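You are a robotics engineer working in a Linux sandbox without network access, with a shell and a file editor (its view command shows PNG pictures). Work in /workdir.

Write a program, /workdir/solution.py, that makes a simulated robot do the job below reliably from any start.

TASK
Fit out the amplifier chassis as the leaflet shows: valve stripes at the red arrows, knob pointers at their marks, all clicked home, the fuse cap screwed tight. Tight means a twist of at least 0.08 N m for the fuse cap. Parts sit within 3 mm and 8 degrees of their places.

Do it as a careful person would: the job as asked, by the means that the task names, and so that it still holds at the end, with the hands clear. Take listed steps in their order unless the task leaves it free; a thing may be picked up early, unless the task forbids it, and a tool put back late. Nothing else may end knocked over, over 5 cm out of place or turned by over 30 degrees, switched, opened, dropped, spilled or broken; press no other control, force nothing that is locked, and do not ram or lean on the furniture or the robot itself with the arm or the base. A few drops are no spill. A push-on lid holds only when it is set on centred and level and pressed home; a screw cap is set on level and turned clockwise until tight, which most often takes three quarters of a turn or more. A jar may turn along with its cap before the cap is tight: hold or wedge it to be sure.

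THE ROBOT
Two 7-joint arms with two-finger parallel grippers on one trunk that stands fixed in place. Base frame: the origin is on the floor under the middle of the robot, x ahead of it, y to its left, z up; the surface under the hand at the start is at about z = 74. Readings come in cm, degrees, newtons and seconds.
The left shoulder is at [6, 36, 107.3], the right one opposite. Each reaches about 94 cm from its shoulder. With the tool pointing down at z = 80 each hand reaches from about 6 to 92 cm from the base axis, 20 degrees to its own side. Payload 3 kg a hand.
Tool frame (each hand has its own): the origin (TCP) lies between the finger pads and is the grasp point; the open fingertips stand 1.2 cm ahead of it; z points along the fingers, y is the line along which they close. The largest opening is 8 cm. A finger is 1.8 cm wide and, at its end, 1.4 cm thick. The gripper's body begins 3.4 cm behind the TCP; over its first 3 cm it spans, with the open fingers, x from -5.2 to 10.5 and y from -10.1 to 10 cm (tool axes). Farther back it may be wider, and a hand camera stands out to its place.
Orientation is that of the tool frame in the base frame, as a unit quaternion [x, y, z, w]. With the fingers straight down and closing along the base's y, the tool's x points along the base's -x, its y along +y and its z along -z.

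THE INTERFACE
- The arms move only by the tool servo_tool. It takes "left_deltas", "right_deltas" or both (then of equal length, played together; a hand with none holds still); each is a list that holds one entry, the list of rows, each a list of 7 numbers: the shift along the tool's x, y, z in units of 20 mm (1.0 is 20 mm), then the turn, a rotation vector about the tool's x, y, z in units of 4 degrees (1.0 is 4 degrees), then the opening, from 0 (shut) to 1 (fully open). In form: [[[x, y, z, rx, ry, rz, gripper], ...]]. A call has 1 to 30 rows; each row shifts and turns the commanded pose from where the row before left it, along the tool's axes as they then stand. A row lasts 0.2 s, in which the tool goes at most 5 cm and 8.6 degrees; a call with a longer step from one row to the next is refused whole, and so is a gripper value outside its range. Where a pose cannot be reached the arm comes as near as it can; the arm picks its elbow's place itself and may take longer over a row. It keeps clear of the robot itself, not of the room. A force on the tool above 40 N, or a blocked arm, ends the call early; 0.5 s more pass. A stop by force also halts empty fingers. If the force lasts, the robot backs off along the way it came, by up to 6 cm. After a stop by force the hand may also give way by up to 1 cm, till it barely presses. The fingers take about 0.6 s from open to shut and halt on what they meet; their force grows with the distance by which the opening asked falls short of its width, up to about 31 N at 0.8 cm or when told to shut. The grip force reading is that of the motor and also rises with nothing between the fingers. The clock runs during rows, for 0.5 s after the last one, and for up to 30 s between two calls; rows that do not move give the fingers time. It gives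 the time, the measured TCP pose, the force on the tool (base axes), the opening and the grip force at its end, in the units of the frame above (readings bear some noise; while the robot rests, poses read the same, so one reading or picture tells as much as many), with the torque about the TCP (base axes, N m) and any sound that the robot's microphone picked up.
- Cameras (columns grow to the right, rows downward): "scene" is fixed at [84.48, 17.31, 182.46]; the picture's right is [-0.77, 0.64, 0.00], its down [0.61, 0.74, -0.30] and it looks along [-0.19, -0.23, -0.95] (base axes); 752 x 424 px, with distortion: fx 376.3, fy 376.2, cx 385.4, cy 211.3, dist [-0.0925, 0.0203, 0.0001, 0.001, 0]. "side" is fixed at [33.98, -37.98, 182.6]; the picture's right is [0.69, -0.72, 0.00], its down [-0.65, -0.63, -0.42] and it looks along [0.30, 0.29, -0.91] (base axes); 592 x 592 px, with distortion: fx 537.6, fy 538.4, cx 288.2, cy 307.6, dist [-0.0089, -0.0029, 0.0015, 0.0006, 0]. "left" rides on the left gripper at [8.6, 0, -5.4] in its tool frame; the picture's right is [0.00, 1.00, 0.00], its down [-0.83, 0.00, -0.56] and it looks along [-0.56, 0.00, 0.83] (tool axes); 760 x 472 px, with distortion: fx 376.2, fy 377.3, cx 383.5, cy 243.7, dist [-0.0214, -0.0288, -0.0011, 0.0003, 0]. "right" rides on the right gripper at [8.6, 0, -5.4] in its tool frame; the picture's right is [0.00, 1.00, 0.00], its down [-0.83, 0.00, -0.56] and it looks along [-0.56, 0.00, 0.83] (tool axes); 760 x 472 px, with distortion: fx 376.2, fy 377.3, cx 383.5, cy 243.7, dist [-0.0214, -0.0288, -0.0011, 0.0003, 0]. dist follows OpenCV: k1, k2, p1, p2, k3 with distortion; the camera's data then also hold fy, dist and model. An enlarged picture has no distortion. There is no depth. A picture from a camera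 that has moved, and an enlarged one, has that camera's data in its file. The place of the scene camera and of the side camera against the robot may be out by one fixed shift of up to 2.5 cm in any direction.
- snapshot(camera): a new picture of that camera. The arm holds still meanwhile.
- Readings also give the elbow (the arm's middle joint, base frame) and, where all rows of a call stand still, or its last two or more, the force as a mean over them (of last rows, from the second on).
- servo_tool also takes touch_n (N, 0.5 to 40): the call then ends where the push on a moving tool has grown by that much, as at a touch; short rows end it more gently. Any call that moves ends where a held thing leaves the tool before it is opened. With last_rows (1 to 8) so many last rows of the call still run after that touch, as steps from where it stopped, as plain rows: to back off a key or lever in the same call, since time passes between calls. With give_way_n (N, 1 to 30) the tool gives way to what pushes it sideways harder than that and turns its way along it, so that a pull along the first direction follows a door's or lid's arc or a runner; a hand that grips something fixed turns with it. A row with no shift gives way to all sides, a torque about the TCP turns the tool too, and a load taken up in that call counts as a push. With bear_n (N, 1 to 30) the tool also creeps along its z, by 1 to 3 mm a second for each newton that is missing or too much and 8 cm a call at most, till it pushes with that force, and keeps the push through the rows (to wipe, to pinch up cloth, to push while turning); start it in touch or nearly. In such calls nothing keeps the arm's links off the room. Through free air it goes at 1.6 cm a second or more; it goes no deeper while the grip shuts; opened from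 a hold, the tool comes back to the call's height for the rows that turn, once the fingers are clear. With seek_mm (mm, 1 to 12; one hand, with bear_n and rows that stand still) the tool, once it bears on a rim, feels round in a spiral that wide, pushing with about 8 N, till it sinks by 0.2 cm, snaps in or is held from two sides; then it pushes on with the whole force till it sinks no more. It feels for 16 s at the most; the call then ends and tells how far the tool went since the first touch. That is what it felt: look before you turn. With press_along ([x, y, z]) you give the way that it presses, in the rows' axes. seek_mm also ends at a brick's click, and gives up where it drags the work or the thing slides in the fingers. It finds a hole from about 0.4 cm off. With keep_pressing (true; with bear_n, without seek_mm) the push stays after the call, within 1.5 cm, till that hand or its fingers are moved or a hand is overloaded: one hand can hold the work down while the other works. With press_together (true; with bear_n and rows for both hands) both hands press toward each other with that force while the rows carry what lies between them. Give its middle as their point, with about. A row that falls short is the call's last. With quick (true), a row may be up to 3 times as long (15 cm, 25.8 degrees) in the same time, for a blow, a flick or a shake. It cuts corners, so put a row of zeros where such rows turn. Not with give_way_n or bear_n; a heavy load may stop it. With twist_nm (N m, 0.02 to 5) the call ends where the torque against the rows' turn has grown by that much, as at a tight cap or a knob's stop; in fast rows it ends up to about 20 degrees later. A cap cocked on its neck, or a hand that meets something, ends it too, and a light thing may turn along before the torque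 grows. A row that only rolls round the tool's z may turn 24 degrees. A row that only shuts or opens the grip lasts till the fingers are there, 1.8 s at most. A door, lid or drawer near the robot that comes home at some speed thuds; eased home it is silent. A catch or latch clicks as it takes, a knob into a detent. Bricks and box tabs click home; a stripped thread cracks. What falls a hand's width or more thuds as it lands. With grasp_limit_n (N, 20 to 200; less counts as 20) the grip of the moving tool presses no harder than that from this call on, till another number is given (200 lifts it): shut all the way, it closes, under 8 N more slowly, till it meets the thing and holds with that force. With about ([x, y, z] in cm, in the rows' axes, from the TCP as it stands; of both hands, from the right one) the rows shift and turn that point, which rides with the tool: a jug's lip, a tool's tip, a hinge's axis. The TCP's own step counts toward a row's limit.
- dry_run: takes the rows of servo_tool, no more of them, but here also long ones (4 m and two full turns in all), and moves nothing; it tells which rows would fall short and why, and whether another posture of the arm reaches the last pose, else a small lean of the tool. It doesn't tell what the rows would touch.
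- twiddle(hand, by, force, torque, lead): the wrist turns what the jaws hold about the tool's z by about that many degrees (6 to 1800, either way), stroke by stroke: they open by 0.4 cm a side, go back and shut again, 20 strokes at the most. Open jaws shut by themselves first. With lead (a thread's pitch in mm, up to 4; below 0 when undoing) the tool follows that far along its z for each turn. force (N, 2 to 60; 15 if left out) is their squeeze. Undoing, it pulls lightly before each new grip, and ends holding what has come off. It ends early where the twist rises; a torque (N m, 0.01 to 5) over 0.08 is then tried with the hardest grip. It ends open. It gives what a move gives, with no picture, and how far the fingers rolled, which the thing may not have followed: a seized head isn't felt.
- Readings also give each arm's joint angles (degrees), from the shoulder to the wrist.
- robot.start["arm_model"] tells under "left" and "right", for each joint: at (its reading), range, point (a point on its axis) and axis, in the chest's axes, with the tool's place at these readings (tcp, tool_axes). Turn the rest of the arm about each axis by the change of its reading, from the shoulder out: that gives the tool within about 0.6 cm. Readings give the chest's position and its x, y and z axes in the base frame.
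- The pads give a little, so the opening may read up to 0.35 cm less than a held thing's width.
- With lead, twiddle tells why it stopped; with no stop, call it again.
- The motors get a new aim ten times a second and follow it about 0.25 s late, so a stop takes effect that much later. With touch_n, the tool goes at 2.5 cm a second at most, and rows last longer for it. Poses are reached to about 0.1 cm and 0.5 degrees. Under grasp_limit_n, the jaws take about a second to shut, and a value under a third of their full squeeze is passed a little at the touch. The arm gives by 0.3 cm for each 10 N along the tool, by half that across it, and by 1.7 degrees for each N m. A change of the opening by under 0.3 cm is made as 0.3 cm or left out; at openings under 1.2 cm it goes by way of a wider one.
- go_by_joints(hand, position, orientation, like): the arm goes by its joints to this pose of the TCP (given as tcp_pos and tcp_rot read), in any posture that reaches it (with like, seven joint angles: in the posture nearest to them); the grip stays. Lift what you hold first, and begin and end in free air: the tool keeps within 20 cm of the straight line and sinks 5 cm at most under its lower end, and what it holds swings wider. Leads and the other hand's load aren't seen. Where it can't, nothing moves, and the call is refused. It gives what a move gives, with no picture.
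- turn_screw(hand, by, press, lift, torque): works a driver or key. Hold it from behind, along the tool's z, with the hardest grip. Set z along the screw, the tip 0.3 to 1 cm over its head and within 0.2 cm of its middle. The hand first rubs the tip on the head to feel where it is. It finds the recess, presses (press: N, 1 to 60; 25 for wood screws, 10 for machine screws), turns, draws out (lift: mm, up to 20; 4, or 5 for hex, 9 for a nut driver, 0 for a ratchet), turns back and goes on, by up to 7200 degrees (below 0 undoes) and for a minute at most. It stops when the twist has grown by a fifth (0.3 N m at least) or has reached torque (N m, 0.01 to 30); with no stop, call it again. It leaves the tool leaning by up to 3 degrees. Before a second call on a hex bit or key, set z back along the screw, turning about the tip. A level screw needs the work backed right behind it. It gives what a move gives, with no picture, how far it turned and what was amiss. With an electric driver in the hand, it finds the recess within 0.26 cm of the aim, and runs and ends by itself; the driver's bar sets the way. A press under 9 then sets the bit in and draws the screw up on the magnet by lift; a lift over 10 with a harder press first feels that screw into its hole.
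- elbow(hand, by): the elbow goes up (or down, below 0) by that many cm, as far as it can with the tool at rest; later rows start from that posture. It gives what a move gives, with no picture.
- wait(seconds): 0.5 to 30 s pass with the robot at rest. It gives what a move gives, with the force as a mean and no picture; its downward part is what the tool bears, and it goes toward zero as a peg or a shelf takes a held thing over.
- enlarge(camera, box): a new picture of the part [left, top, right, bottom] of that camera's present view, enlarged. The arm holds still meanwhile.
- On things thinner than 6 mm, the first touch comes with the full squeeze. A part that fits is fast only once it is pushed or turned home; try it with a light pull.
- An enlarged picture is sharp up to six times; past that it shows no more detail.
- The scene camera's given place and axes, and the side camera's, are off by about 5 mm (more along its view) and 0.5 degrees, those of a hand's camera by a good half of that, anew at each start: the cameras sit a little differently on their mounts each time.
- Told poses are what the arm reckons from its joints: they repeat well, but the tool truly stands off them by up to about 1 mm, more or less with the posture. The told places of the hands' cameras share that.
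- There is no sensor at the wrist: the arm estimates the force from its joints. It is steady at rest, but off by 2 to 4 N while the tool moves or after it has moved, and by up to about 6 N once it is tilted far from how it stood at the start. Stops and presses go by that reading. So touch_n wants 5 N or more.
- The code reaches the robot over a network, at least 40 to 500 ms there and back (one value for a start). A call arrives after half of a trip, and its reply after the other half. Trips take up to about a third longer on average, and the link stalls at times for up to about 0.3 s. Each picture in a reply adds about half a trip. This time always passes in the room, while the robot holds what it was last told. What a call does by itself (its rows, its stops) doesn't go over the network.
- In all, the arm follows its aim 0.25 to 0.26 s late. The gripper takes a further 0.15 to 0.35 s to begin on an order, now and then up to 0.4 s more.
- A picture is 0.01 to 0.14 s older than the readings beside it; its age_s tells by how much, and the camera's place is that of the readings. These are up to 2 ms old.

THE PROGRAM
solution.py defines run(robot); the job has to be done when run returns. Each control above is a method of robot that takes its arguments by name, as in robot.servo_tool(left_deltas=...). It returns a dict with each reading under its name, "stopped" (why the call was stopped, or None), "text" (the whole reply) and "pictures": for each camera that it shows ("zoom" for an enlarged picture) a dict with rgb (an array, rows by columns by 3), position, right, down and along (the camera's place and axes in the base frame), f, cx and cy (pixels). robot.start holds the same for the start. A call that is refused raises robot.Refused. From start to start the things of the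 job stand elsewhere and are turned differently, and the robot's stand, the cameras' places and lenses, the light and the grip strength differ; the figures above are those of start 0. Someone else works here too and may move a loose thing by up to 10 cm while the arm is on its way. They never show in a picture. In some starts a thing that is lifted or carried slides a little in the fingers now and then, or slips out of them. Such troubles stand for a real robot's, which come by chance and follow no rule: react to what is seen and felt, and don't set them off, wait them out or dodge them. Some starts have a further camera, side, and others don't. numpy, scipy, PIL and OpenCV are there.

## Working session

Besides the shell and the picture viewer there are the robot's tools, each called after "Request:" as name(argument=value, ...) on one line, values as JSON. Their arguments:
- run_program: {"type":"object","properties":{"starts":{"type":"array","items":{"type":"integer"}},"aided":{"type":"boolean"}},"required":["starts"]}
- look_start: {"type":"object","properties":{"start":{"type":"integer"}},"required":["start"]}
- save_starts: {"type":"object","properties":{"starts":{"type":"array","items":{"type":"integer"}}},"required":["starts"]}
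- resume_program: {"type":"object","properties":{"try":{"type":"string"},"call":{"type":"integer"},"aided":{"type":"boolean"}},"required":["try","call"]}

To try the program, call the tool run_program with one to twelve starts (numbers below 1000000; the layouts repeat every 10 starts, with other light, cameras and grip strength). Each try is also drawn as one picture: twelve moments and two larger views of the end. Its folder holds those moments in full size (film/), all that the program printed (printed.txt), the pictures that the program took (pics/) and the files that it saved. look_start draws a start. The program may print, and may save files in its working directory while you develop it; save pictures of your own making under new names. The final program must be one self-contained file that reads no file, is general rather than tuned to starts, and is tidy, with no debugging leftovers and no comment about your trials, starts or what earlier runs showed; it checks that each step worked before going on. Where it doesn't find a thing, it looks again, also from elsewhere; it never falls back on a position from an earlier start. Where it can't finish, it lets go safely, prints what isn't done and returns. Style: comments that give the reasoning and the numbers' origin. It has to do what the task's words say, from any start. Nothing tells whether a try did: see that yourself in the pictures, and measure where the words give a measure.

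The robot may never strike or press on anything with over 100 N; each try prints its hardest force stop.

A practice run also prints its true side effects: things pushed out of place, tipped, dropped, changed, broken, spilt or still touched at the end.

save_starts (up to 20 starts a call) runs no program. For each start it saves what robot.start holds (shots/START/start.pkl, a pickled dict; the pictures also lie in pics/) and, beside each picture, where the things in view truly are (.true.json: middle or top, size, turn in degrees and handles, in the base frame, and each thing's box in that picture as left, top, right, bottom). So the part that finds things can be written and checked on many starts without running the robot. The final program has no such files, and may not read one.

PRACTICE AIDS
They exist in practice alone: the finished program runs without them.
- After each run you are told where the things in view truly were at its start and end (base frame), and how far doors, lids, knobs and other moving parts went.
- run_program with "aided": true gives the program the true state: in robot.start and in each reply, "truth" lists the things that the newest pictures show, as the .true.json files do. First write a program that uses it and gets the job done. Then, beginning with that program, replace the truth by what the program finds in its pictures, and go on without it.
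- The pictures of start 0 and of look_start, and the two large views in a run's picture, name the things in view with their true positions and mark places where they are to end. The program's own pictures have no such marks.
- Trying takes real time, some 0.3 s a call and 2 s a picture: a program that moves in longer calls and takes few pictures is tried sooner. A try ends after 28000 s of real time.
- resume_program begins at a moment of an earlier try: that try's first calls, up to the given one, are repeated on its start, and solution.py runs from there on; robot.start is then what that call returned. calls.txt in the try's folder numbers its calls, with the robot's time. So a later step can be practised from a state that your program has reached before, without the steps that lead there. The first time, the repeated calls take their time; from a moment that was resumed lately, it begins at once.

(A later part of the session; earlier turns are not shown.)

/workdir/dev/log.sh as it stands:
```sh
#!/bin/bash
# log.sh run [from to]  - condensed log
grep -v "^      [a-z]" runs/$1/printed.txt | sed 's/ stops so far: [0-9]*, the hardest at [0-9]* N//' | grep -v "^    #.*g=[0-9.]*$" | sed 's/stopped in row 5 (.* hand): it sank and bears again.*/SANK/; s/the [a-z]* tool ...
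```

Request:
run_program(starts=[10,12,16,17,18], aided=true)

```text
start 10: the program ran to its end; ended at 2409 s after 921 calls; force stops 0; side effects: none; picture: runs/021_start10/film.png
truly, at the start (base frame, cm): amplifier chassis middle [66.5, -1.0, 80.1], turned -90.0 degrees; glass fuse middle [66.0, -40.0, 76.4], turned -90.0 degrees; small valve middle [66.0, 36.0, 78.1], turned -90.0 degrees; screening can middle [71.1, -24.3, 76.2], turned 157.0 degrees; small valve middle [66.0, 29.0, 78.1], turned -90.0 degrees; screening can middle [76.5, -31.0, 78.0], turned -90.0 degrees; small valve middle [70.2, 23.6, 75.8], turned 166.0 degrees; screening can middle [78.9, -23.8, 76.2], turned 80.0 degrees; output valve middle [75.0, 29.0, 79.7], turned -65.0 degrees; output valve middle [79.9, 22.2, 76.3], turned -140.0 degrees; rectifier valve middle [75.0, 36.0, 78.9], turned -55.0 degrees; filter capacitor middle [66.5, -24.5, 77.7], turned -90.0 degrees; filter capacitor middle [40.0, -26.4, 75.8], turned 17.0 degrees; red pointer knob middle [53.6, -35.0, 75.7], turned -40.0 degrees; blue pointer knob middle [51.7, 22.4, 75.7], turned 109.0 degrees; green pointer knob middle [53.7, 38.5, 75.7], turned 49.0 degrees
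truly, at the end (base frame, cm): amplifier chassis middle [66.2, -1.2, 80.1], turned -89.0 degrees; glass fuse middle [58.8, -14.8, 81.0], turned -92.0 degrees; small valve middle [64.3, 5.3, 82.5], turned 171.0 degrees; screening can middle [64.4, -0.7, 82.7], turned 143.0 degrees; small valve middle [64.2, 11.3, 82.5], turned 1.0 degrees; screening can middle [64.2, 11.3, 82.7], turned -73.0 degrees; small valve middle [64.4, -0.7, 82.4], turned -62.0 degrees; screening can middle [64.3, 5.3, 82.7], turned 144.0 degrees; output valve middle [71.5, 11.4, 84.3], turned -88.0 degrees; output valve middle [71.6, 4.9, 84.3], turned -88.0 degrees; rectifier valve middle [71.8, -1.6, 83.4], turned -89.0 degrees; filter capacitor middle [64.4, -7.0, 82.3], turned -160.0 degrees; filter capacitor middle [64.6, -13.6, 82.3], turned 66.0 degrees; red pointer knob middle [58.7, 11.7, 80.6], turned -89.0 degrees; blue pointer knob middle [58.7, 6.4, 80.6], turned -90.0 degrees; green pointer knob middle [58.8, 1.1, 80.6], turned -89.0 degrees
 0.27 -0.17] off seat [-0.39  0.24 -0.17] | truth output valve [71.5, 11.4, 84.3] tilt 1 yaw -88.0
  study #868-872 screening can views 2 score 0.95/0.76 [64.3  11.22 82.73] tilt 0.0/38 spin 10.0 marked False moved [0.35 0.24 0.05] off seat [-0.18  0.04  0.  ] | truth screening can [64.2, 11.3, 82.7] tilt 0 yaw -73.0
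  study #872-876 blue knob views 2 score 0.97/0.63 [58.8   6.37 80.63] tilt 0.0/85 spin -0.0 marked True moved [-0.09  0.04  0.  ] off seat [-0.18 -0.02 -0.  ] | truth blue pointer knob [58.7, 6.4, 80.6] tilt 0 yaw -90.0
  study #876-880 screening can views 2 score 0.97/0.82 [64.29  5.27 82.73] tilt 0.0/17 spin 20.5 marked False moved [0.01 0.11 0.  ] off seat [-0.19  0.09 -0.  ] | truth screening can [64.3, 5.3, 82.7] tilt 0 yaw 144.0
  study #880-884 output valve views 2 score 0.79 [71.55  4.85 84.23] tilt 1.6/179 spin -178.7 marked True moved [-0.18  0.26  0.02] off seat [-0.32  0.18 -0.11] | truth output valve [71.6, 4.9, 84.3] tilt 1 yaw -88.0
  study #884-888 green knob views 2 score 0.98/0.65 [58.86  1.09 80.63] tilt 0.0/37 spin 0.7 marked True moved [-0.14  0.04  0.  ] off seat [-0.11  0.   -0.  ] | truth green pointer knob [58.8, 1.1, 80.6] tilt 0 yaw -89.0
  study #888-892 screening can views 2 score 0.94/0.78 [64.36 -0.72 82.73] tilt 0.0/109 spin -99.9 marked False moved [-0.1   0.12  0.  ] off seat [-0.11  0.1  -0.  ] | truth screening can [64.4, -0.7, 82.7] tilt 0 yaw 143.0
  study #892-896 rectifier valve views 2 score 0.77 [71.77 -1.59 83.38] tilt 0.5/-112 spin -178.3 marked True moved [-0.05  0.23 -0.15] off seat [-0.11  0.24 -0.16] | truth rectifier valve [71.8, -1.6, 83.4] tilt 0 yaw -89.0
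  study #896-900 yellow knob views 2 score 0.99/0.68 [58.88 -4.22 80.64] tilt 0.0/147 spin 0.3 marked True moved [-0.09  0.05 -0.  ] off seat [-0.09 -0.   -0.  ] 
  study #900-906 filter capacitor views 3 score 0.65/0.64 [64.4  -7.07 82.34] tilt 0.0/-148 spin -69.8 marked False moved [-0.08  0.05 -0.  ] off seat [-0.07  0.05 -0.  ] | truth filter capacitor [64.4, -7.0, 82.3] tilt 1 yaw -160.0
  study #906-910 white knob views 2 score 0.91/0.66 [58.96 -9.52 80.64] tilt 0.0/171 spin 0.3 marked True moved [-0.05  0.01  0.  ] off seat [-0.01 -0.   -0.  ] 
  study #910-919 filter capacitor views 3 score 0.60/0.62 [ 64.53 -13.64  82.35] tilt 0.0/148 spin 13.5 marked False moved [-0.03  0.05 -0.  ] off seat [0.07 0.08 0.  ] | truth filter capacitor [64.6, -13.6, 82.3] tilt 1 yaw 66.0
RESULT ++++++++++++++++++ troubles 0 t=2409 real=1678 calls=921

start 12: the program ran to its end; ended at 2639 s after 951 calls; force stops 0; side effects: none; picture: runs/021_start12/film.png
truly, at the start (base frame, cm): amplifier chassis middle [71.5, -1.0, 80.1], turned -90.0 degrees; glass fuse middle [71.0, -40.0, 76.4], turned -90.0 degrees; small valve middle [71.0, 36.0, 78.1], turned -90.0 degrees; screening can middle [75.6, -28.8, 76.2], turned 173.0 degrees; small valve middle [71.0, 29.0, 78.1], turned -90.0 degrees; screening can middle [85.4, -28.2, 76.2], turned 10.0 degrees; small valve middle [62.7, 24.9, 75.8], turned 131.0 degrees; screening can middle [81.5, -38.0, 78.0], turned -90.0 degrees; output valve middle [80.0, 29.0, 79.7], turned -65.0 degrees; output valve middle [71.8, 21.7, 77.5], turned 107.0 degrees; rectifier valve middle [80.0, 36.0, 78.9], turned -55.0 degrees; filter capacitor middle [52.3, -21.1, 75.7], turned 121.0 degrees; filter capacitor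 middle [66.6, -21.2, 76.6], turned 93.0 degrees; red pointer knob middle [53.3, -33.5, 75.1], turned 96.0 degrees; blue pointer knob middle [56.3, 19.8, 75.7], turned 50.0 degrees; green pointer knob middle [60.7, 33.8, 75.7], turned 28.0 degrees
truly, at the end (base frame, cm): amplifier chassis middle [71.5, -1.0, 80.1], turned -90.0 degrees; glass fuse middle [63.9, -14.5, 81.0], turned -116.0 degrees; small valve middle [69.7, 11.5, 82.4], turned -30.0 degrees; screening can middle [69.7, 5.5, 82.7], turned -67.0 degrees; small valve middle [69.7, 5.5, 82.4], turned 50.0 degrees; screening can middle [69.7, -0.5, 82.7], turned 3.0 degrees; small valve middle [69.7, -0.5, 82.5], turned -98.0 degrees; screening can middle [69.7, 11.5, 82.7], turned -90.0 degrees; output valve middle [77.0, 11.5, 84.3], turned -91.0 degrees; output valve middle [77.1, 5.0, 84.2], turned -90.0 degrees; rectifier valve middle [77.0, -1.5, 83.5], turned -90.0 degrees; filter capacitor middle [69.7, -6.7, 82.3], turned -115.0 degrees; filter capacitor middle [69.7, -13.5, 82.3], turned 92.0 degrees; red pointer knob middle [64.2, 12.0, 80.6], turned -90.0 degrees; blue pointer knob middle [64.2, 6.7, 80.6], turned -91.0 degrees; green pointer knob middle [64.2, 1.4, 80.6], turned -91.0 degrees
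.  ] off seat [-0.1   0.03 -0.  ] | truth output valve [77.0, 11.5, 84.3] tilt 1 yaw -91.0
  study #901-905 screening can views 2 score 0.94/0.75 [69.72 11.46 82.75] tilt 0.0/101 spin 0.1 marked False moved [-0.06 -0.03 -0.  ] off seat [-0.04 -0.   -0.  ] | truth screening can [69.7, 11.5, 82.7] tilt 0 yaw -90.0
  study #905-909 blue knob views 2 score 0.90/0.61 [64.22  6.67 80.67] tilt 0.0/94 spin -0.9 marked True moved [-0.05  0.01 -0.  ] off seat [-0.05  0.02 -0.  ] | truth blue pointer knob [64.2, 6.7, 80.6] tilt 0 yaw -91.0
  study #909-913 screening can views 2 score 0.96/0.77 [69.72  5.44 82.76] tilt 0.0/130 spin 52.1 marked False moved [-0.04 -0.03  0.  ] off seat [-0.05 -0.02 -0.  ] | truth screening can [69.7, 5.5, 82.7] tilt 0 yaw -67.0
  study #913-917 output valve views 2 score 0.88 [77.1   4.96 84.35] tilt 0.0/130 spin -179.7 marked True moved [ 0.02  0.   -0.  ] off seat [-0.07 -0.   -0.  ] | truth output valve [77.1, 5.0, 84.2] tilt 0 yaw -90.0
  study #917-921 green knob views 2 score 0.96/0.67 [64.2   1.35 80.68] tilt 0.0/145 spin -0.4 marked True moved [-0.04 -0.02  0.  ] off seat [-0.06 -0.   -0.  ] | truth green pointer knob [64.2, 1.4, 80.6] tilt 0 yaw -91.0
  study #921-925 screening can views 2 score 0.95/0.76 [69.71 -0.54 82.77] tilt 0.0/82 spin -69.7 marked False moved [-0.06 -0.04  0.  ] off seat [-0.05 -0.   -0.  ] | truth screening can [69.7, -0.5, 82.7] tilt 0 yaw 3.0
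  study #925-929 rectifier valve views 2 score 0.70 [77.05 -1.5  83.57] tilt 0.0/134 spin -178.4 marked True moved [-0.04 -0.03  0.  ] off seat [-0.12  0.04 -0.  ] | truth rectifier valve [77.0, -1.5, 83.5] tilt 1 yaw -90.0
  study #929-933 yellow knob views 2 score 0.98/0.66 [64.2  -3.92 80.68] tilt 0.0/117 spin -0.3 marked True moved [-0.05 -0.   -0.  ] off seat [-0.06  0.02 -0.  ] 
  study #933-939 filter capacitor views 3 score 0.65/0.56 [69.83 -6.84 82.49] tilt 3.6/164 spin -156.8 marked False moved [ 0.06 -0.07  0.11] off seat [0.06 0.   0.11] | truth filter capacitor [69.7, -6.7, 82.3] tilt 0 yaw -115.0
  study #939-943 white knob views 2 score 0.87/0.65 [64.19 -9.23 80.69] tilt 0.0/111 spin 1.4 marked True moved [-0.03 -0.04  0.  ] off seat [-0.07  0.01 -0.  ] 
  study #943-949 filter capacitor views 3 score 0.57/0.60 [ 69.67 -13.49  82.39] tilt 0.0/-138 spin 105.3 marked False moved [-0.07 -0.    0.  ] off seat [-0.1  -0.05  0.  ] | truth filter capacitor [69.7, -13.5, 82.3] tilt 1 yaw 92.0
RESULT ++++++++++++++++++ troubles 1 t=2639 real=1590 calls=951

start 16: the program ran to its end; ended at 2959 s after 1064 calls; force stops 0; side effects: none; picture: runs/021_start16/film.png
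truly, at the start (base frame, cm): amplifier chassis middle [71.5, -11.0, 80.1], turned -90.0 degrees; glass fuse middle [71.0, -50.0, 76.4], turned -90.0 degrees; small valve middle [71.0, 26.0, 78.1], turned -90.0 degrees; screening can middle [83.0, -38.4, 76.2], turned -9.0 degrees; small valve middle [71.0, 19.0, 78.1], turned -90.0 degrees; screening can middle [76.2, -38.7, 76.2], turned 100.0 degrees; small valve middle [71.0, 12.0, 78.1], turned -90.0 degrees; screening can middle [81.5, -48.0, 78.0], turned -90.0 degrees; output valve middle [80.0, 19.0, 79.7], turned -65.0 degrees; output valve middle [75.2, 12.4, 76.3], turned -174.0 degrees; rectifier valve middle [80.0, 26.0, 78.9], turned -55.0 degrees; filter capacitor middle [67.5, -32.4, 76.6], turned 86.0 degrees; filter capacitor middle [69.0, -39.1, 76.6], turned 174.0 degrees; red pointer knob middle [64.7, -42.4, 75.7], turned 127.0 degrees; blue pointer knob middle [57.7, 9.6, 75.7], turned -55.0 degrees; green pointer knob middle [58.4, 23.7, 75.7], turned -120.0 degrees
truly, at the end (base frame, cm): amplifier chassis middle [71.5, -11.0, 80.1], turned -90.0 degrees; glass fuse middle [63.9, -24.5, 81.0], turned -86.0 degrees; small valve middle [69.7, 1.5, 82.4], turned 150.0 degrees; screening can middle [69.7, -10.5, 82.7], turned 65.0 degrees; small valve middle [69.7, -10.5, 82.4], turned 30.0 degrees; screening can middle [69.7, -4.5, 82.7], turned 55.0 degrees; small valve middle [69.7, -4.5, 82.4], turned -100.0 degrees; screening can middle [69.7, 1.5, 82.7], turned -86.0 degrees; output valve middle [77.0, 1.5, 84.3], turned -90.0 degrees; output valve middle [77.1, -5.0, 84.2], turned -90.0 degrees; rectifier valve middle [77.1, -11.5, 83.5], turned -90.0 degrees; filter capacitor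 middle [69.6, -23.4, 82.3], turned 145.0 degrees; filter capacitor middle [69.7, -16.8, 82.3], turned 105.0 degrees; red pointer knob middle [64.2, 2.0, 80.6], turned -89.0 degrees; blue pointer knob middle [64.2, -3.3, 80.6], turned -89.0 degrees; green pointer knob middle [64.2, -8.6, 80.6], turned -89.0 degrees
th output valve [77.0, 1.5, 84.3] tilt 1 yaw -90.0
  study #1013-1017 screening can views 2 score 0.94/0.81 [69.71  1.43 82.69] tilt 0.0/-112 spin -4.1 marked False moved [ 0.02 -0.03  0.  ] off seat [ 0.   -0.05 -0.  ] | truth screening can [69.7, 1.5, 82.7] tilt 0 yaw -86.0
  study #1017-1021 blue knob views 2 score 0.90/0.62 [64.2  -3.35 80.6 ] tilt 0.0/-92 spin 0.4 marked True moved [0.03 0.   0.  ] off seat [ 0.01 -0.05 -0.  ] | truth blue pointer knob [64.2, -3.3, 80.6] tilt 0 yaw -89.0
  study #1021-1025 screening can views 2 score 0.89/0.70 [69.69 -4.55 82.7 ] tilt 0.0/-84 spin -124.0 marked False moved [ 0.02 -0.01 -0.  ] off seat [ 0.01 -0.03 -0.  ] | truth screening can [69.7, -4.5, 82.7] tilt 0 yaw 55.0
  study #1025-1029 output valve views 2 score 0.86 [77.08 -5.04 84.3 ] tilt 0.0/88 spin -179.7 marked True moved [ 0.03 -0.02  0.  ] off seat [ 0. -0. -0.] | truth output valve [77.1, -5.0, 84.2] tilt 0 yaw -90.0
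  study #1029-1033 green knob views 2 score 0.94/0.64 [64.17 -8.66 80.61] tilt 0.0/-126 spin 0.6 marked True moved [ 0.   -0.03 -0.  ] off seat [ 0.   -0.06 -0.  ] | truth green pointer knob [64.2, -8.6, 80.6] tilt 0 yaw -89.0
  study #1033-1037 screening can views 2 score 0.86/0.70 [ 69.69 -10.55  82.72] tilt 0.0/155 spin 0.0 marked False moved [ 0.01 -0.01  0.  ] off seat [ 0.02 -0.03 -0.  ] | truth screening can [69.7, -10.5, 82.7] tilt 0 yaw 65.0
  study #1037-1043 rectifier valve views 3 score 0.63 [ 77.04 -11.54  83.52] tilt 0.0/135 spin 179.0 marked True moved [ 0.03 -0.    0.  ] off seat [-0.02 -0.   -0.  ] | truth rectifier valve [77.1, -11.5, 83.5] tilt 0 yaw -90.0
  study #1043-1047 yellow knob views 2 score 0.96/0.67 [ 64.18 -13.94  80.62] tilt 0.0/-162 spin 0.2 marked True moved [ 0.06 -0.01  0.  ] off seat [ 0.03 -0.04 -0.  ] 
  study #1047-1053 filter capacitor views 3 score 0.56/0.54 [ 69.64 -16.86  82.33] tilt 0.0/-176 spin -92.9 marked False moved [ 0.03 -0.01 -0.  ] off seat [-0.   -0.05 -0.  ] | truth filter capacitor [69.7, -16.8, 82.3] tilt 1 yaw 105.0
  study #1053-1057 white knob views 2 score 0.93/0.62 [ 64.16 -19.23  80.63] tilt 0.0/155 spin -0.2 marked True moved [ 0.03 -0.02  0.  ] off seat [ 0.02 -0.03 -0.  ] 
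  study #1057-1063 filter capacitor views 3 score 0.60/0.58 [ 69.62 -23.46  82.34] tilt 0.0/-104 spin -6.1 marked False moved [ 0.   -0.01  0.  ] off seat [-0.   -0.05 -0.  ] | truth filter capacitor [69.6, -23.4, 82.3] tilt 0 yaw 145.0
RESULT ++++++++++++++++++ troubles 10 t=2959 real=1827 calls=1064

start 17: the program ran to its end; ended at 1904 s after 714 calls; force stops 0; side effects: none; picture: runs/021_start17/film.png
truly, at the start (base frame, cm): amplifier chassis middle [71.5, -11.0, 80.1], turned -90.0 degrees; glass fuse middle [71.0, -50.0, 76.4], turned -90.0 degrees; small valve middle [71.0, 26.0, 78.1], turned -90.0 degrees; screening can middle [81.5, -34.0, 78.0], turned -90.0 degrees; small valve middle [71.0, 19.0, 78.1], turned -90.0 degrees; screening can middle [81.5, -41.0, 78.0], turned -90.0 degrees; small valve middle [71.0, 12.0, 78.1], turned -90.0 degrees; screening can middle [76.0, -35.3, 76.2], turned 30.0 degrees; output valve middle [80.0, 19.0, 79.7], turned -65.0 degrees; output valve middle [80.0, 12.0, 79.7], turned -110.0 degrees; rectifier valve middle [80.0, 26.0, 78.9], turned -55.0 degrees; filter capacitor middle [53.3, -36.5, 76.2], turned -136.0 degrees; filter capacitor middle [69.9, -44.4, 76.6], turned 90.0 degrees; red pointer knob middle [61.6, -43.8, 75.7], turned 175.0 degrees; blue pointer knob middle [59.6, 14.6, 75.7], turned -13.0 degrees; green pointer knob middle [60.0, 28.2, 75.7], turned -174.0 degrees
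truly, at the end (base frame, cm): amplifier chassis middle [71.5, -11.0, 80.1], turned -90.0 degrees; glass fuse middle [63.9, -24.5, 81.0], turned -90.0 degrees; small valve middle [69.7, -4.5, 82.4], turned -140.0 degrees; screening can middle [69.7, -4.5, 82.7], turned 170.0 degrees; small valve middle [69.7, 1.5, 82.5], turned -90.0 degrees; screening can middle [69.7, 1.5, 82.7], turned -179.0 degrees; small valve middle [69.6, -10.5, 82.4], turned -180.0 degrees; screening can middle [69.7, -10.5, 82.7], turned -69.0 degrees; output valve middle [77.1, 1.4, 84.2], turned -90.0 degrees; output valve middle [77.0, -5.0, 84.3], turned -91.0 degrees; rectifier valve middle [77.0, -11.5, 83.5], turned -91.0 degrees; filter capacitor middle [69.6, -16.8, 82.3], turned -63.0 degrees; filter capacitor middle [69.6, -23.4, 82.3], turned -17.0 degrees; red pointer knob middle [64.2, 2.0, 80.6], turned -89.0 degrees; blue pointer knob middle [64.2, -3.3, 80.6], turned -90.0 degrees; green pointer knob middle [64.1, -8.6, 80.6], turned -90.0 degrees
5 -0.  ] | truth output valve [77.1, 1.4, 84.2] tilt 0 yaw -90.0
  study #662-666 screening can views 2 score 0.92/0.79 [69.73  1.37 82.85] tilt 0.0/-140 spin -90.2 marked False moved [0.06 0.   0.  ] off seat [ 0.09 -0.04 -0.  ] | truth screening can [69.7, 1.5, 82.7] tilt 0 yaw -179.0
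  study #666-670 blue knob views 2 score 0.95/0.65 [64.19 -3.43 80.75] tilt 0.0/-142 spin 0.2 marked True moved [ 0.04 -0.04 -0.  ] off seat [ 0.04 -0.03 -0.  ] | truth blue pointer knob [64.2, -3.3, 80.6] tilt 0 yaw -90.0
  study #670-674 screening can views 2 score 0.94/0.78 [69.72 -4.6  82.86] tilt 0.0/-154 spin -103.2 marked False moved [0.08 0.04 0.  ] off seat [ 0.07 -0.01 -0.  ] | truth screening can [69.7, -4.5, 82.7] tilt 0 yaw 170.0
  study #674-678 output valve views 2 score 0.86 [77.05 -5.1  84.46] tilt 0.0/167 spin 178.7 marked True moved [ 0.05 -0.04  0.  ] off seat [ 0.   -0.02 -0.  ] | truth output valve [77.0, -5.0, 84.3] tilt 0 yaw -91.0
  study #678-682 green knob views 2 score 0.96/0.66 [64.2  -8.69 80.76] tilt 0.0/-87 spin 0.4 marked True moved [ 0.05 -0.05 -0.  ] off seat [ 0.04  0.01 -0.  ] | truth green pointer knob [64.1, -8.6, 80.6] tilt 0 yaw -90.0
  study #682-686 screening can views 2 score 0.92/0.78 [ 69.7  -10.64  82.87] tilt 0.0/-166 spin -173.5 marked False moved [ 0.03 -0.04  0.  ] off seat [ 0.04 -0.05 -0.  ] | truth screening can [69.7, -10.5, 82.7] tilt 0 yaw -69.0
  study #686-692 rectifier valve views 3 score 0.61 [ 77.   -11.66  83.67] tilt 0.0/171 spin 179.8 marked True moved [ 0.06 -0.04 -0.  ] off seat [-0.06 -0.08 -0.  ] | truth rectifier valve [77.0, -11.5, 83.5] tilt 1 yaw -91.0
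  study #692-696 yellow knob views 2 score 0.97/0.66 [ 64.16 -13.98  80.77] tilt 0.0/160 spin -0.3 marked True moved [-0.04  0.06 -0.  ] off seat [-0.    0.02 -0.  ] 
  study #696-703 filter capacitor views 3 score 0.63/0.60 [ 69.65 -16.91  82.48] tilt 0.0/-171 spin -87.8 marked False moved [0.09 0.01 0.  ] off seat [-0.02 -0.02 -0.  ] | truth filter capacitor [69.6, -16.8, 82.3] tilt 1 yaw -63.0
  study #703-707 white knob views 2 score 0.93/0.65 [ 64.16 -19.29  80.78] tilt 0.0/-180 spin -0.2 marked True moved [-0.04  0.06 -0.  ] off seat [-0.01  0.01 -0.  ] 
  study #707-713 filter capacitor views 3 score 0.65/0.64 [ 69.6  -23.52  82.49] tilt 0.0/174 spin -80.0 marked False moved [ 0.05 -0.03 -0.  ] off seat [-0.08 -0.03 -0.  ] | truth filter capacitor [69.6, -23.4, 82.3] tilt 0 yaw -17.0
RESULT ++++++++++++++++++ troubles 0 t=1904 real=1286 calls=714

start 18: the program ran to its end; ended at 2415 s after 913 calls; force stops 0; side effects: none; picture: runs/021_start18/film.png
truly, at the start (base frame, cm): amplifier chassis middle [71.5, -6.0, 80.1], turned -90.0 degrees; glass fuse middle [71.0, -45.0, 76.4], turned -90.0 degrees; small valve middle [71.0, 31.0, 78.1], turned -90.0 degrees; screening can middle [83.1, -29.0, 76.2], turned -179.0 degrees; small valve middle [71.0, 24.0, 78.1], turned -90.0 degrees; screening can middle [76.9, -31.5, 76.2], turned 39.0 degrees; small valve middle [71.2, 11.7, 75.8], turned -107.0 degrees; screening can middle [81.5, -43.0, 78.0], turned -90.0 degrees; output valve middle [80.0, 24.0, 79.7], turned -65.0 degrees; output valve middle [80.0, 17.0, 79.7], turned -110.0 degrees; rectifier valve middle [80.0, 31.0, 78.9], turned -55.0 degrees; filter capacitor middle [71.8, -25.6, 76.6], turned 3.0 degrees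; filter capacitor middle [65.6, -30.3, 76.6], turned 12.0 degrees; red pointer knob middle [64.3, -40.1, 75.7], turned 166.0 degrees; blue pointer knob middle [60.3, 15.7, 75.7], turned 28.0 degrees; green pointer knob middle [51.1, 31.8, 74.9], turned -2.0 degrees
truly, at the end (base frame, cm): amplifier chassis middle [71.5, -6.0, 80.1], turned -90.0 degrees; glass fuse middle [63.9, -19.5, 81.0], turned -170.0 degrees; small valve middle [69.7, 6.5, 82.5], turned -140.0 degrees; screening can middle [69.7, -5.5, 82.7], turned -115.0 degrees; small valve middle [69.6, 0.5, 82.5], turned 50.0 degrees; screening can middle [69.7, 0.5, 82.7], turned -9.0 degrees; small valve middle [69.7, -5.5, 82.4], turned 132.0 degrees; screening can middle [69.7, 6.5, 82.7], turned -91.0 degrees; output valve middle [77.0, 6.5, 84.2], turned -90.0 degrees; output valve middle [77.0, 0.0, 84.3], turned -90.0 degrees; rectifier valve middle [77.0, -6.5, 83.5], turned -90.0 degrees; filter capacitor middle [69.7, -11.8, 82.3], turned -120.0 degrees; filter capacitor middle [69.6, -18.4, 82.3], turned -150.0 degrees; red pointer knob middle [64.2, 7.0, 80.6], turned -90.0 degrees; blue pointer knob middle [64.2, 1.7, 80.6], turned -92.0 degrees; green pointer knob middle [64.2, -3.6, 80.7], turned -91.0 degrees
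f seat [-0.08  0.06 -0.01] | truth output valve [77.0, 6.5, 84.2] tilt 0 yaw -90.0
  study #858-862 screening can views 2 score 0.97/0.79 [69.63  6.57 82.71] tilt 0.0/-8 spin -0.4 marked False moved [0.02 0.03 0.  ] off seat [-0.04  0.02 -0.  ] | truth screening can [69.7, 6.5, 82.7] tilt 0 yaw -91.0
  study #862-866 blue knob views 2 score 0.95/0.66 [64.12  1.75 80.6 ] tilt 0.0/-149 spin -1.6 marked True moved [-0.   -0.04 -0.  ] off seat [-0.04 -0.01 -0.  ] | truth blue pointer knob [64.2, 1.7, 80.6] tilt 0 yaw -92.0
  study #866-870 screening can views 2 score 0.97/0.79 [69.61  0.57 82.7 ] tilt 0.0/-10 spin -126.7 marked False moved [-0.02  0.01 -0.  ] off seat [-0.05  0.03 -0.  ] | truth screening can [69.7, 0.5, 82.7] tilt 0 yaw -9.0
  study #870-874 output valve views 2 score 0.89 [76.97  0.08 84.3 ] tilt 0.0/142 spin -179.7 marked True moved [ 0.    0.02 -0.  ] off seat [-0.09  0.05 -0.  ] | truth output valve [77.0, 0.0, 84.3] tilt 1 yaw -90.0
  study #874-878 green knob views 2 score 0.98/0.67 [64.15 -3.56 80.6 ] tilt 0.0/115 spin -1.1 marked True moved [ 0.03 -0.01 -0.  ] off seat [-0.01 -0.03  0.  ] | truth green pointer knob [64.2, -3.6, 80.7] tilt 0 yaw -91.0
  study #878-882 screening can views 2 score 0.95/0.81 [69.64 -5.44 82.7 ] tilt 0.0/81 spin -0.3 marked False moved [ 0.02 -0.02 -0.  ] off seat [-0.01  0.02 -0.  ] | truth screening can [69.7, -5.5, 82.7] tilt 0 yaw -115.0
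  study #882-891 rectifier valve views 3 score 0.65 [76.95 -6.4  83.5 ] tilt 0.0/137 spin 179.9 marked True moved [-0.01  0.    0.  ] off seat [-0.09  0.06 -0.  ] | truth rectifier valve [77.0, -6.5, 83.5] tilt 1 yaw -90.0
  study #891-895 yellow knob views 2 score 0.96/0.67 [64.08 -8.81 80.59] tilt 0.0/-140 spin 0.2 marked True moved [-0.03  0.07 -0.  ] off seat [-0.06  0.03 -0.  ] 
  study #895-901 filter capacitor views 3 score 0.52/0.54 [ 69.67 -11.74  82.29] tilt 0.0/25 spin 170.3 marked False moved [-0.01 -0.03 -0.  ] off seat [0.03 0.01 0.  ] | truth filter capacitor [69.7, -11.8, 82.3] tilt 1 yaw -120.0
  study #901-905 white knob views 2 score 0.90/0.60 [ 64.1  -14.15  80.59] tilt 0.0/-90 spin 0.1 marked True moved [-0.   -0.04 -0.  ] off seat [-0.03 -0.01 -0.  ] 
  study #905-912 filter capacitor views 3 score 0.59/0.61 [ 69.5  -18.35  82.29] tilt 0.0/179 spin -110.9 marked False moved [-0.01  0.02  0.  ] off seat [-0.13 -0.    0.  ] | truth filter capacitor [69.6, -18.4, 82.3] tilt 1 yaw -150.0
RESULT ++++++++++++++++++ troubles 2 t=2415 real=1545 calls=913
```

```bash
cd /workdir && mkdir -p keep && cp -r src keep/src_021 && for s in 10 12 16 17 18; do echo "== $s"; grep -E "^Trouble" runs/021_start$s/printed.txt | sort | uniq -c; awk '/^===/{if(n)printf "%s:%d/%d ", k, p, m; k=$2; n=1; p=0; m=0} /  press #/{p++} /  move #/{m++} END{printf "%s:%d/%d\n", k,p,m}' runs/021_start$s/printed.txt; done
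```

```text
== 10
0:1/1 1:1/3 2:1/1 3:1/1 4:1/1 5:1/3 6:10/10 7:1/3 8:1/3 9:1/1 10:1/2 11:1/1 12:1/1 13:2/1 14:1/1 15:1/1 16:1/1 17:1/2
== 12
      1 Trouble: the yellow knob isn't where it was.
0:1/1 1:1/2 2:1/1 3:1/1 4:1/1 5:1/3 6:2/1 7:1/3 8:1/3 9:1/2 10:1/3 11:1/1 12:1/1 13:1/3 14:5/1 15:1/1 16:1/2 17:1/1 1:1/2
== 16
     10 Trouble: the output valve or something next to it is in the fingers' way.
0:1/1 1:0/10 2:1/1 3:1/1 4:1/1 5:1/1 6:1/1 7:1/3 8:1/3 9:1/2 10:1/3 11:1/1 12:1/2 13:1/1 14:1/1 15:1/1 16:1/2 17:1/1 1:1/3
== 17
0:1/1 1:1/1 2:1/2 3:1/1 4:1/1 5:1/1 6:1/1 7:1/1 8:1/2 9:1/3 10:1/3 11:1/1 12:1/2 13:1/1 14:1/1 15:1/1 16:1/1 17:1/1
== 18
      2 Trouble: the filter capacitor slipped out of the fingers.
0:1/1 1:1/1 2:1/1 3:1/1 4:1/1 5:1/3 6:5/1 7:3/2 8:1/3 9:1/4 10:1/3 11:1/1 12:1/1 13:1/1 14:2/1 15:4/1 16:1/1 17:5/2 9:1/1
```

View /workdir/runs/021_start16/film.png

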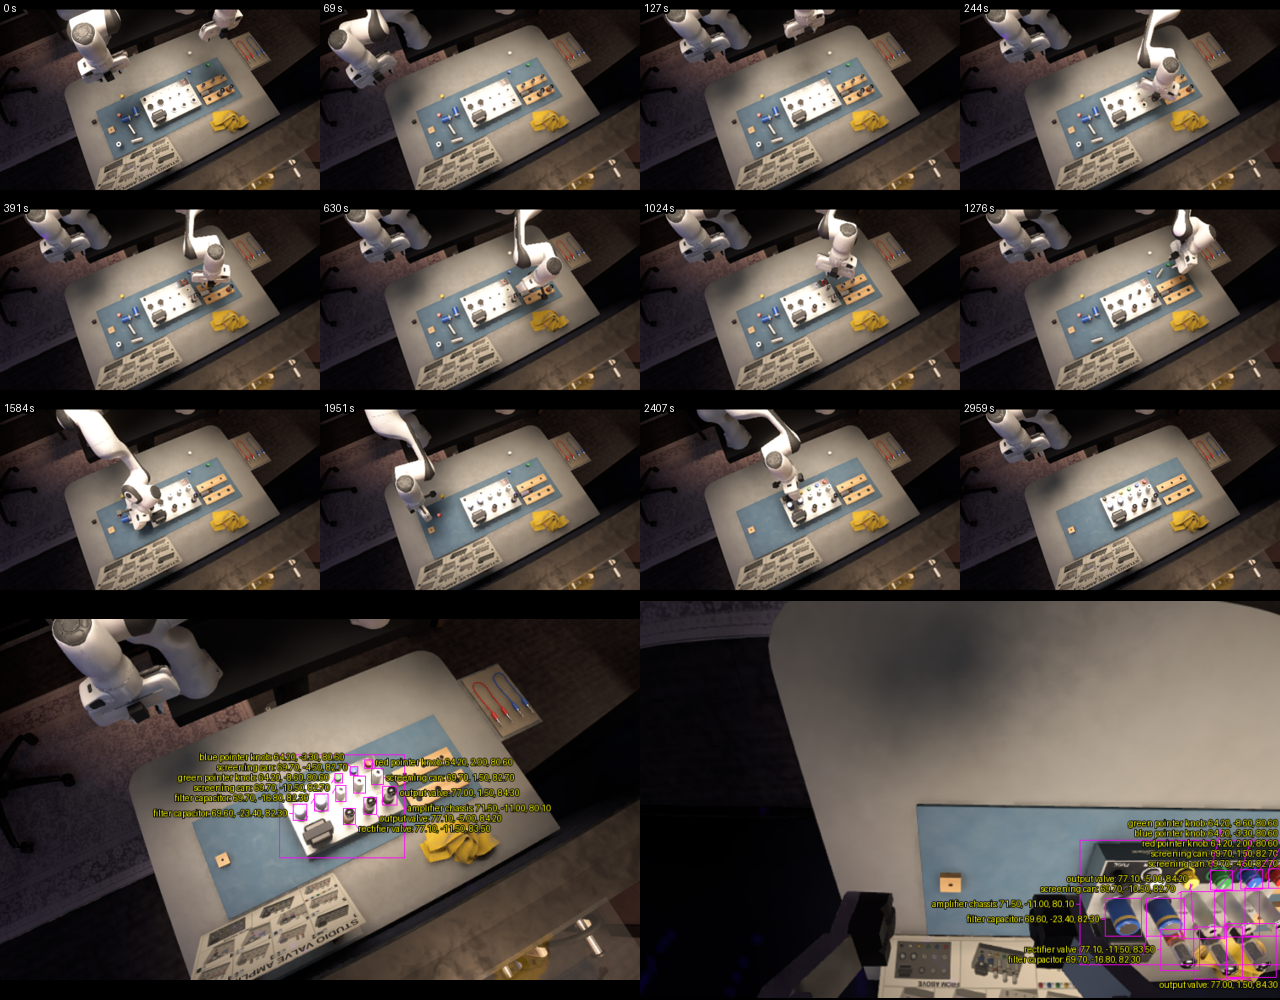

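```bash
cd /workdir && W=200 dev/log.sh 021_start16 | awk '/=== 1 /{c++} c==1' | awk '/=== 2 /{exit} {print}' | head -24; echo ...; W=200 dev/log.sh 021_start16 | awk '/=== 1 /{c++} c==2' | head -16; echo; echo 10-6;  W=210 dev/log.sh 021_start10 | awk '/=== 6 /,/=== 7 /' | grep -v "touch_n\|hover\|gripped" | head -30
```

```text
=== 1 output valve #105 t=262 real=246
 study #105-110 output valve views 2 score 0.76 [75.27 12.3 76.31] tilt 92.2/-95 spin -5.5 moved [0.03 0. 0.01] | [75.2, 12.4, 76.3] tilt 92 yaw -174.0
 move #110 left cost 55.0 lean 7/3 w 2.8 op 3.6 from [75.16 9.1 77.48] to [58.85 15.67 77.7 ] 
 hover #112 score 0.61 shift [0.04 0.07 0. ]
 #114 t=290 l {'touch_n': 7.0} p=[75.29, 9.27, 77.84] F=[1.8, 1.1, 0.9] o=3.51 g=0.0 TOUCH
Trouble: the output valve or something next to it is in the fingers' way.
found 18 #123 t=310 real=276 chassis [ 71.44 -11.05 79.32] tilt 0.1/91 spin -0.2 holders 3
 study #123-130 output valve views 3 score 0.66 [75.26 12.26 76.28] tilt 91.7/-94 spin -4.9 moved [ 0.04 -0.02 -0.04] | [75.2, 12.4, 76.3] tilt 92 yaw -174.0
 move #130 left cost 54.4 lean 7/3 w 2.8 op 4.8 from [75.17 9.07 77.48] to [60.36 12.91 77.7 ] 
 hover #133 score 0.62 shift [0.03 0.09 0. ]
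 #135 t=352 l {'touch_n': 7.0} p=[75.26, 9.17, 77.91] F=[0.3, 0.6, -0.4] o=4.72 g=0.2 TOUCH
Trouble: the output valve or something next to it is in the fingers' way.
found 18 #144 t=373 real=313 chassis [ 71.44 -11.05 79.32] tilt 0.1/91 spin -0.2 holders 3
 study #144-151 output valve views 3 score 0.65 [75.25 12.28 76.28] tilt 91.8/-94 spin -5.0 moved [ 0.03 -0.01 -0.04] | [75.2, 12.4, 76.3] tilt 92 yaw -174.0
 move #151 left cost 55.0 lean 7/3 w 2.8 op 3.6 from [75.16 9.09 77.47] to [58.85 15.67 77.7 ] 
 hover #154 score 0.62 shift [0.05 0.06 0.01]
 #156 t=413 l {'touch_n': 7.0} p=[75.31, 9.13, 77.84] F=[2.7, -0.3, 0.1] o=3.51 g=0.1 TOUCH
Trouble: the output valve or something next to it is in the fingers' way.
found 18 #165 t=434 real=347 chassis [ 71.44 -11.05 79.32] tilt 0.1/91 spin -0.2 holders 3
 study #165-172 output valve views 3 score 0.66 [75.25 12.28 76.28] tilt 91.9/-94 spin -4.9 moved [ 0.03 0. -0.04] | [75.2, 12.4, 76.3] tilt 92 yaw -174.0
 move #172 left cost 55.0 lean 7/3 w 2.8 op 3.6 from [75.17 9.09 77.46] to [58.85 15.67 77.7 ] 
 hover #175 score 0.63 shift [0. 0.07 0.01]
 #177 t=475 l {'touch_n': 7.0} p=[75.23, 9.2, 77.84] F=[1.0, 0.0, 0.4] o=3.51 g=0.0 TOUCH
Trouble: the output valve or something next to it is in the fingers' way.
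...
=== 1 output valve #936 t=2602 real=1605
 study #936-943 output valve views 2 score 0.78 [75.27 12.28 76.31] tilt 91.9/-94 spin -5.2 moved [ 0.05 -0. -0. ] | [75.2, 12.3, 76.3] tilt 92 yaw -174.0
 move #943 left cost 36.7 lean 2/0 w 2.8 op 4.8 from [75.11 10.11 77.13] to [65.75 20.4 77.3 ] 
 hover #945 score 0.57 shift [0.03 0.04 0. ]
 #947 t=2640 l {'touch_n': 7.0} p=[75.09, 10.18, 77.47] F=[3.4, 1.5, 3.3] o=4.79 g=0.1 TOUCH
 gripped #948 o=2.63 hold [2.16 0. 1.23]
 held #951 score 0.55 shift [ 0.02 -0.02 0.01] spin 0.0 at [63.58 20.34 78.19] | [63.6, 20.4, 78.2] tilt 90 yaw -89.0
 #952 t=2656 l {'touch_n': 5.0} p=[65.75, 20.44, 77.61] F=[4.2, 1.4, 1.6] o=2.63 g=36.3 TOUCH
 study #954-961 output valve views 3 score 0.73 [63.71 20.37 76.28] tilt 91.8/-0 spin 90.2 moved [ 0.13 -0.06 -0.08] | [63.7, 20.5, 76.3] tilt 92 yaw -80.0
 move #961 left cost 17.4 lean 32/60 w 2.8 op 4.8 from [66.07 20.36 76.55] to [63.8 9.94 81.81] 
 hover #964 score 0.69 shift [-0.11 0.06 0. ]
 gripped #967 o=2.68 hold [1.86 0. 1.36]
 held #971 score 0.76 shift [0.01 0.07 0.01] spin -0.0 at [63.83 9.58 81.26] | [63.7, 9.7, 81.3] tilt 0 yaw 101.0
 #972 t=2717 l {'touch_n': 5.0} p=[63.79, 9.83, 81.67] F=[3.5, 2.8, 4.4] o=2.68 g=36.1 TOUCH
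 study #974-981 output valve views 3 score 0.85 [63.79 9.56 79.46] tilt 0.0/93 spin 11.1 marked True moved [-0.06 -0.03 0.09] | [63.8, 9.6, 79.4] tilt 0 yaw 101.0
 move #981 right cost 1.8 lean 0/0 w 2.8 op 4.8 from [63.79 9.56 82.61] to [77.11 -5.03 87.46] SEAT 

10-6
=== 6 screening can #287 t=716 real=614
 study #287-291 screening can views 2 score 0.85/0.66 [ 76.42 -31.03 78.09] tilt 0.0/-125 spin -0.0 moved [-0.02 0. 0. ] | [76.5, -31.0, 78.0] tilt 0 yaw -90.0
 move #291 right cost 3.2 lean 0/0 w 2.8 op 4.8 from [ 76.42 -31.03 80.64] to [64.67 11.51 85.28] SEAT 
 held #299 score 0.84 shift [-0.01 0.04 -0.01] spin 0.0 at [64.55 11.44 90.09] | [64.6, 11.5, 90.1] tilt 1 yaw 10.0
 chassis #299 n 90 (([-0.04, -0.04, 0. ]), 0.85)
 press #305 ok True above -0.06 off [ 0.02 -0. ]
 study #308-310 screening can views 2 score 0.89/0.74 [64.03 11.27 82.65] tilt 0.3/17 spin 102.0 moved [-0.62 -0.18 -0.01] off seat [-0.62 -0.21 -0.08] | [64.1, 11.2, 82.7] tilt 0 yaw 10.0
 move #310 left cost 3.5 lean 0/0 w 2.8 op 4.8 from [64.04 11.28 84.7 ] to [64.65 11.49 84.78] SEAT 
 unwind #313 left [-143.3, 57.5, 132.2, 150.3, -39.4, 79.3, 14.6]
 #321 t=813 l p=[64.27, 11.27, 84.77] F=[-10.1, -0.7, 3.8] o=2.69 g=43.6 heard: pop
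 press #324 ok True above -0.08 off [-0.38 -0.2 ]
 study #327-329 screening can views 2 score 0.95/0.77 [64.09 11.25 82.65] tilt 0.1/5 spin 82.7 moved [-0.2 -0.02 -0. ] off seat [-0.56 -0.24 -0.08] | [64.1, 11.2, 82.7] tilt 0 yaw -12.0
 move #329 left cost 3.5 lean 0/0 w 2.8 op 4.8 from [64.1 11.25 84.7 ] to [64.65 11.49 84.78] SEAT 
 #335 t=846 l p=[64.29, 11.3, 84.75] F=[-10.4, -3.0, 5.0] o=2.69 g=44.2 heard: pop
 press #338 ok True above -0.10 off [-0.46 -0.2 ]
 study #341-343 screening can views 2 score 0.95/0.79 [64.13 11.25 82.64] tilt 0.5/85 spin 59.5 moved [-0.1 -0.02 0.01] off seat [-0.52 -0.23 -0.09] | [64.1, 11.3, 82.7] tilt 0 yaw -35.0
 move #343 right cost 2.6 lean 1/0 w 2.8 op 4.8 from [64.13 11.27 85.19] to [64.65 11.49 85.28] SEAT 
 press #355 ok False above -0.09 off [-0.52 -0.2 ]
 study #358-360 screening can views 2 score 0.90/0.73 [64.08 11.27 82.67] tilt 0.2/-71 spin 50.3 moved [-0.06 -0.02 0.04] off seat [-0.57 -0.22 -0.06] | [64.1, 11.3, 82.7] tilt 0 yaw -41.0
 move #360 left cost 3.5 lean 0/0 w 2.8 op 4.8 from [64.08 11.26 84.72] to [64.65 11.49 84.78] SEAT 
 press #371 ok False above -0.07 off [-0.49 -0.21]
 study #374-376 screening can views 2 score 0.95/0.79 [64.13 11.25 82.61] tilt 0.3/159 spin 59.5 moved [-0.04 -0.03 -0.04] off seat [-0.52 -0.24 -0.12] | [64.1, 11.3, 82.7] tilt 0 yaw -33.0
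 move #376 left cost 2.0 lean 0/0 w 2.8 op 4.8 from [64.12 11.25 84.66] to [64.65 11.49 84.78] SEAT 
 #382 t=960 l p=[64.33, 11.32, 84.63] F=[-8.6, -3.7, 3.1] o=2.69 g=44.5 heard: pop
 press #384 ok True above -0.14 off [-0.38 -0.22]
 study #387-389 screening can views 2 score 0.96/0.77 [64.13 11.25 82.63] tilt 0.3/79 spin 49.8 moved [-0.13 -0.01 0.04] off seat [-0.52 -0.23 -0.1 ] | [64.2, 11.3, 82.7] tilt 0 yaw -43.0
 move #389 right cost 2.6 lean 0/0 w 2.8 op 4.8 from [64.13 11.27 85.18] to [64.65 11.49 85.28] SEAT 
 press #400 ok False above -0.12 off [-0.5 -0.17]
 study #403-405 screening can views 2 score 0.88/0.73 [64.09 11.28 82.67] tilt 0.0/57 spin 40.2 moved [-0.06 -0.03 0.06] off seat [-0.56 -0.21 -0.05] | [64.2, 11.3, 82.7] tilt 0 yaw -51.0
 move #405 right cost 2.6 lean 0/0 w 2.8 op 4.8 from [64.09 11.28 85.22] to [64.65 11.49 85.28] SEAT 
```

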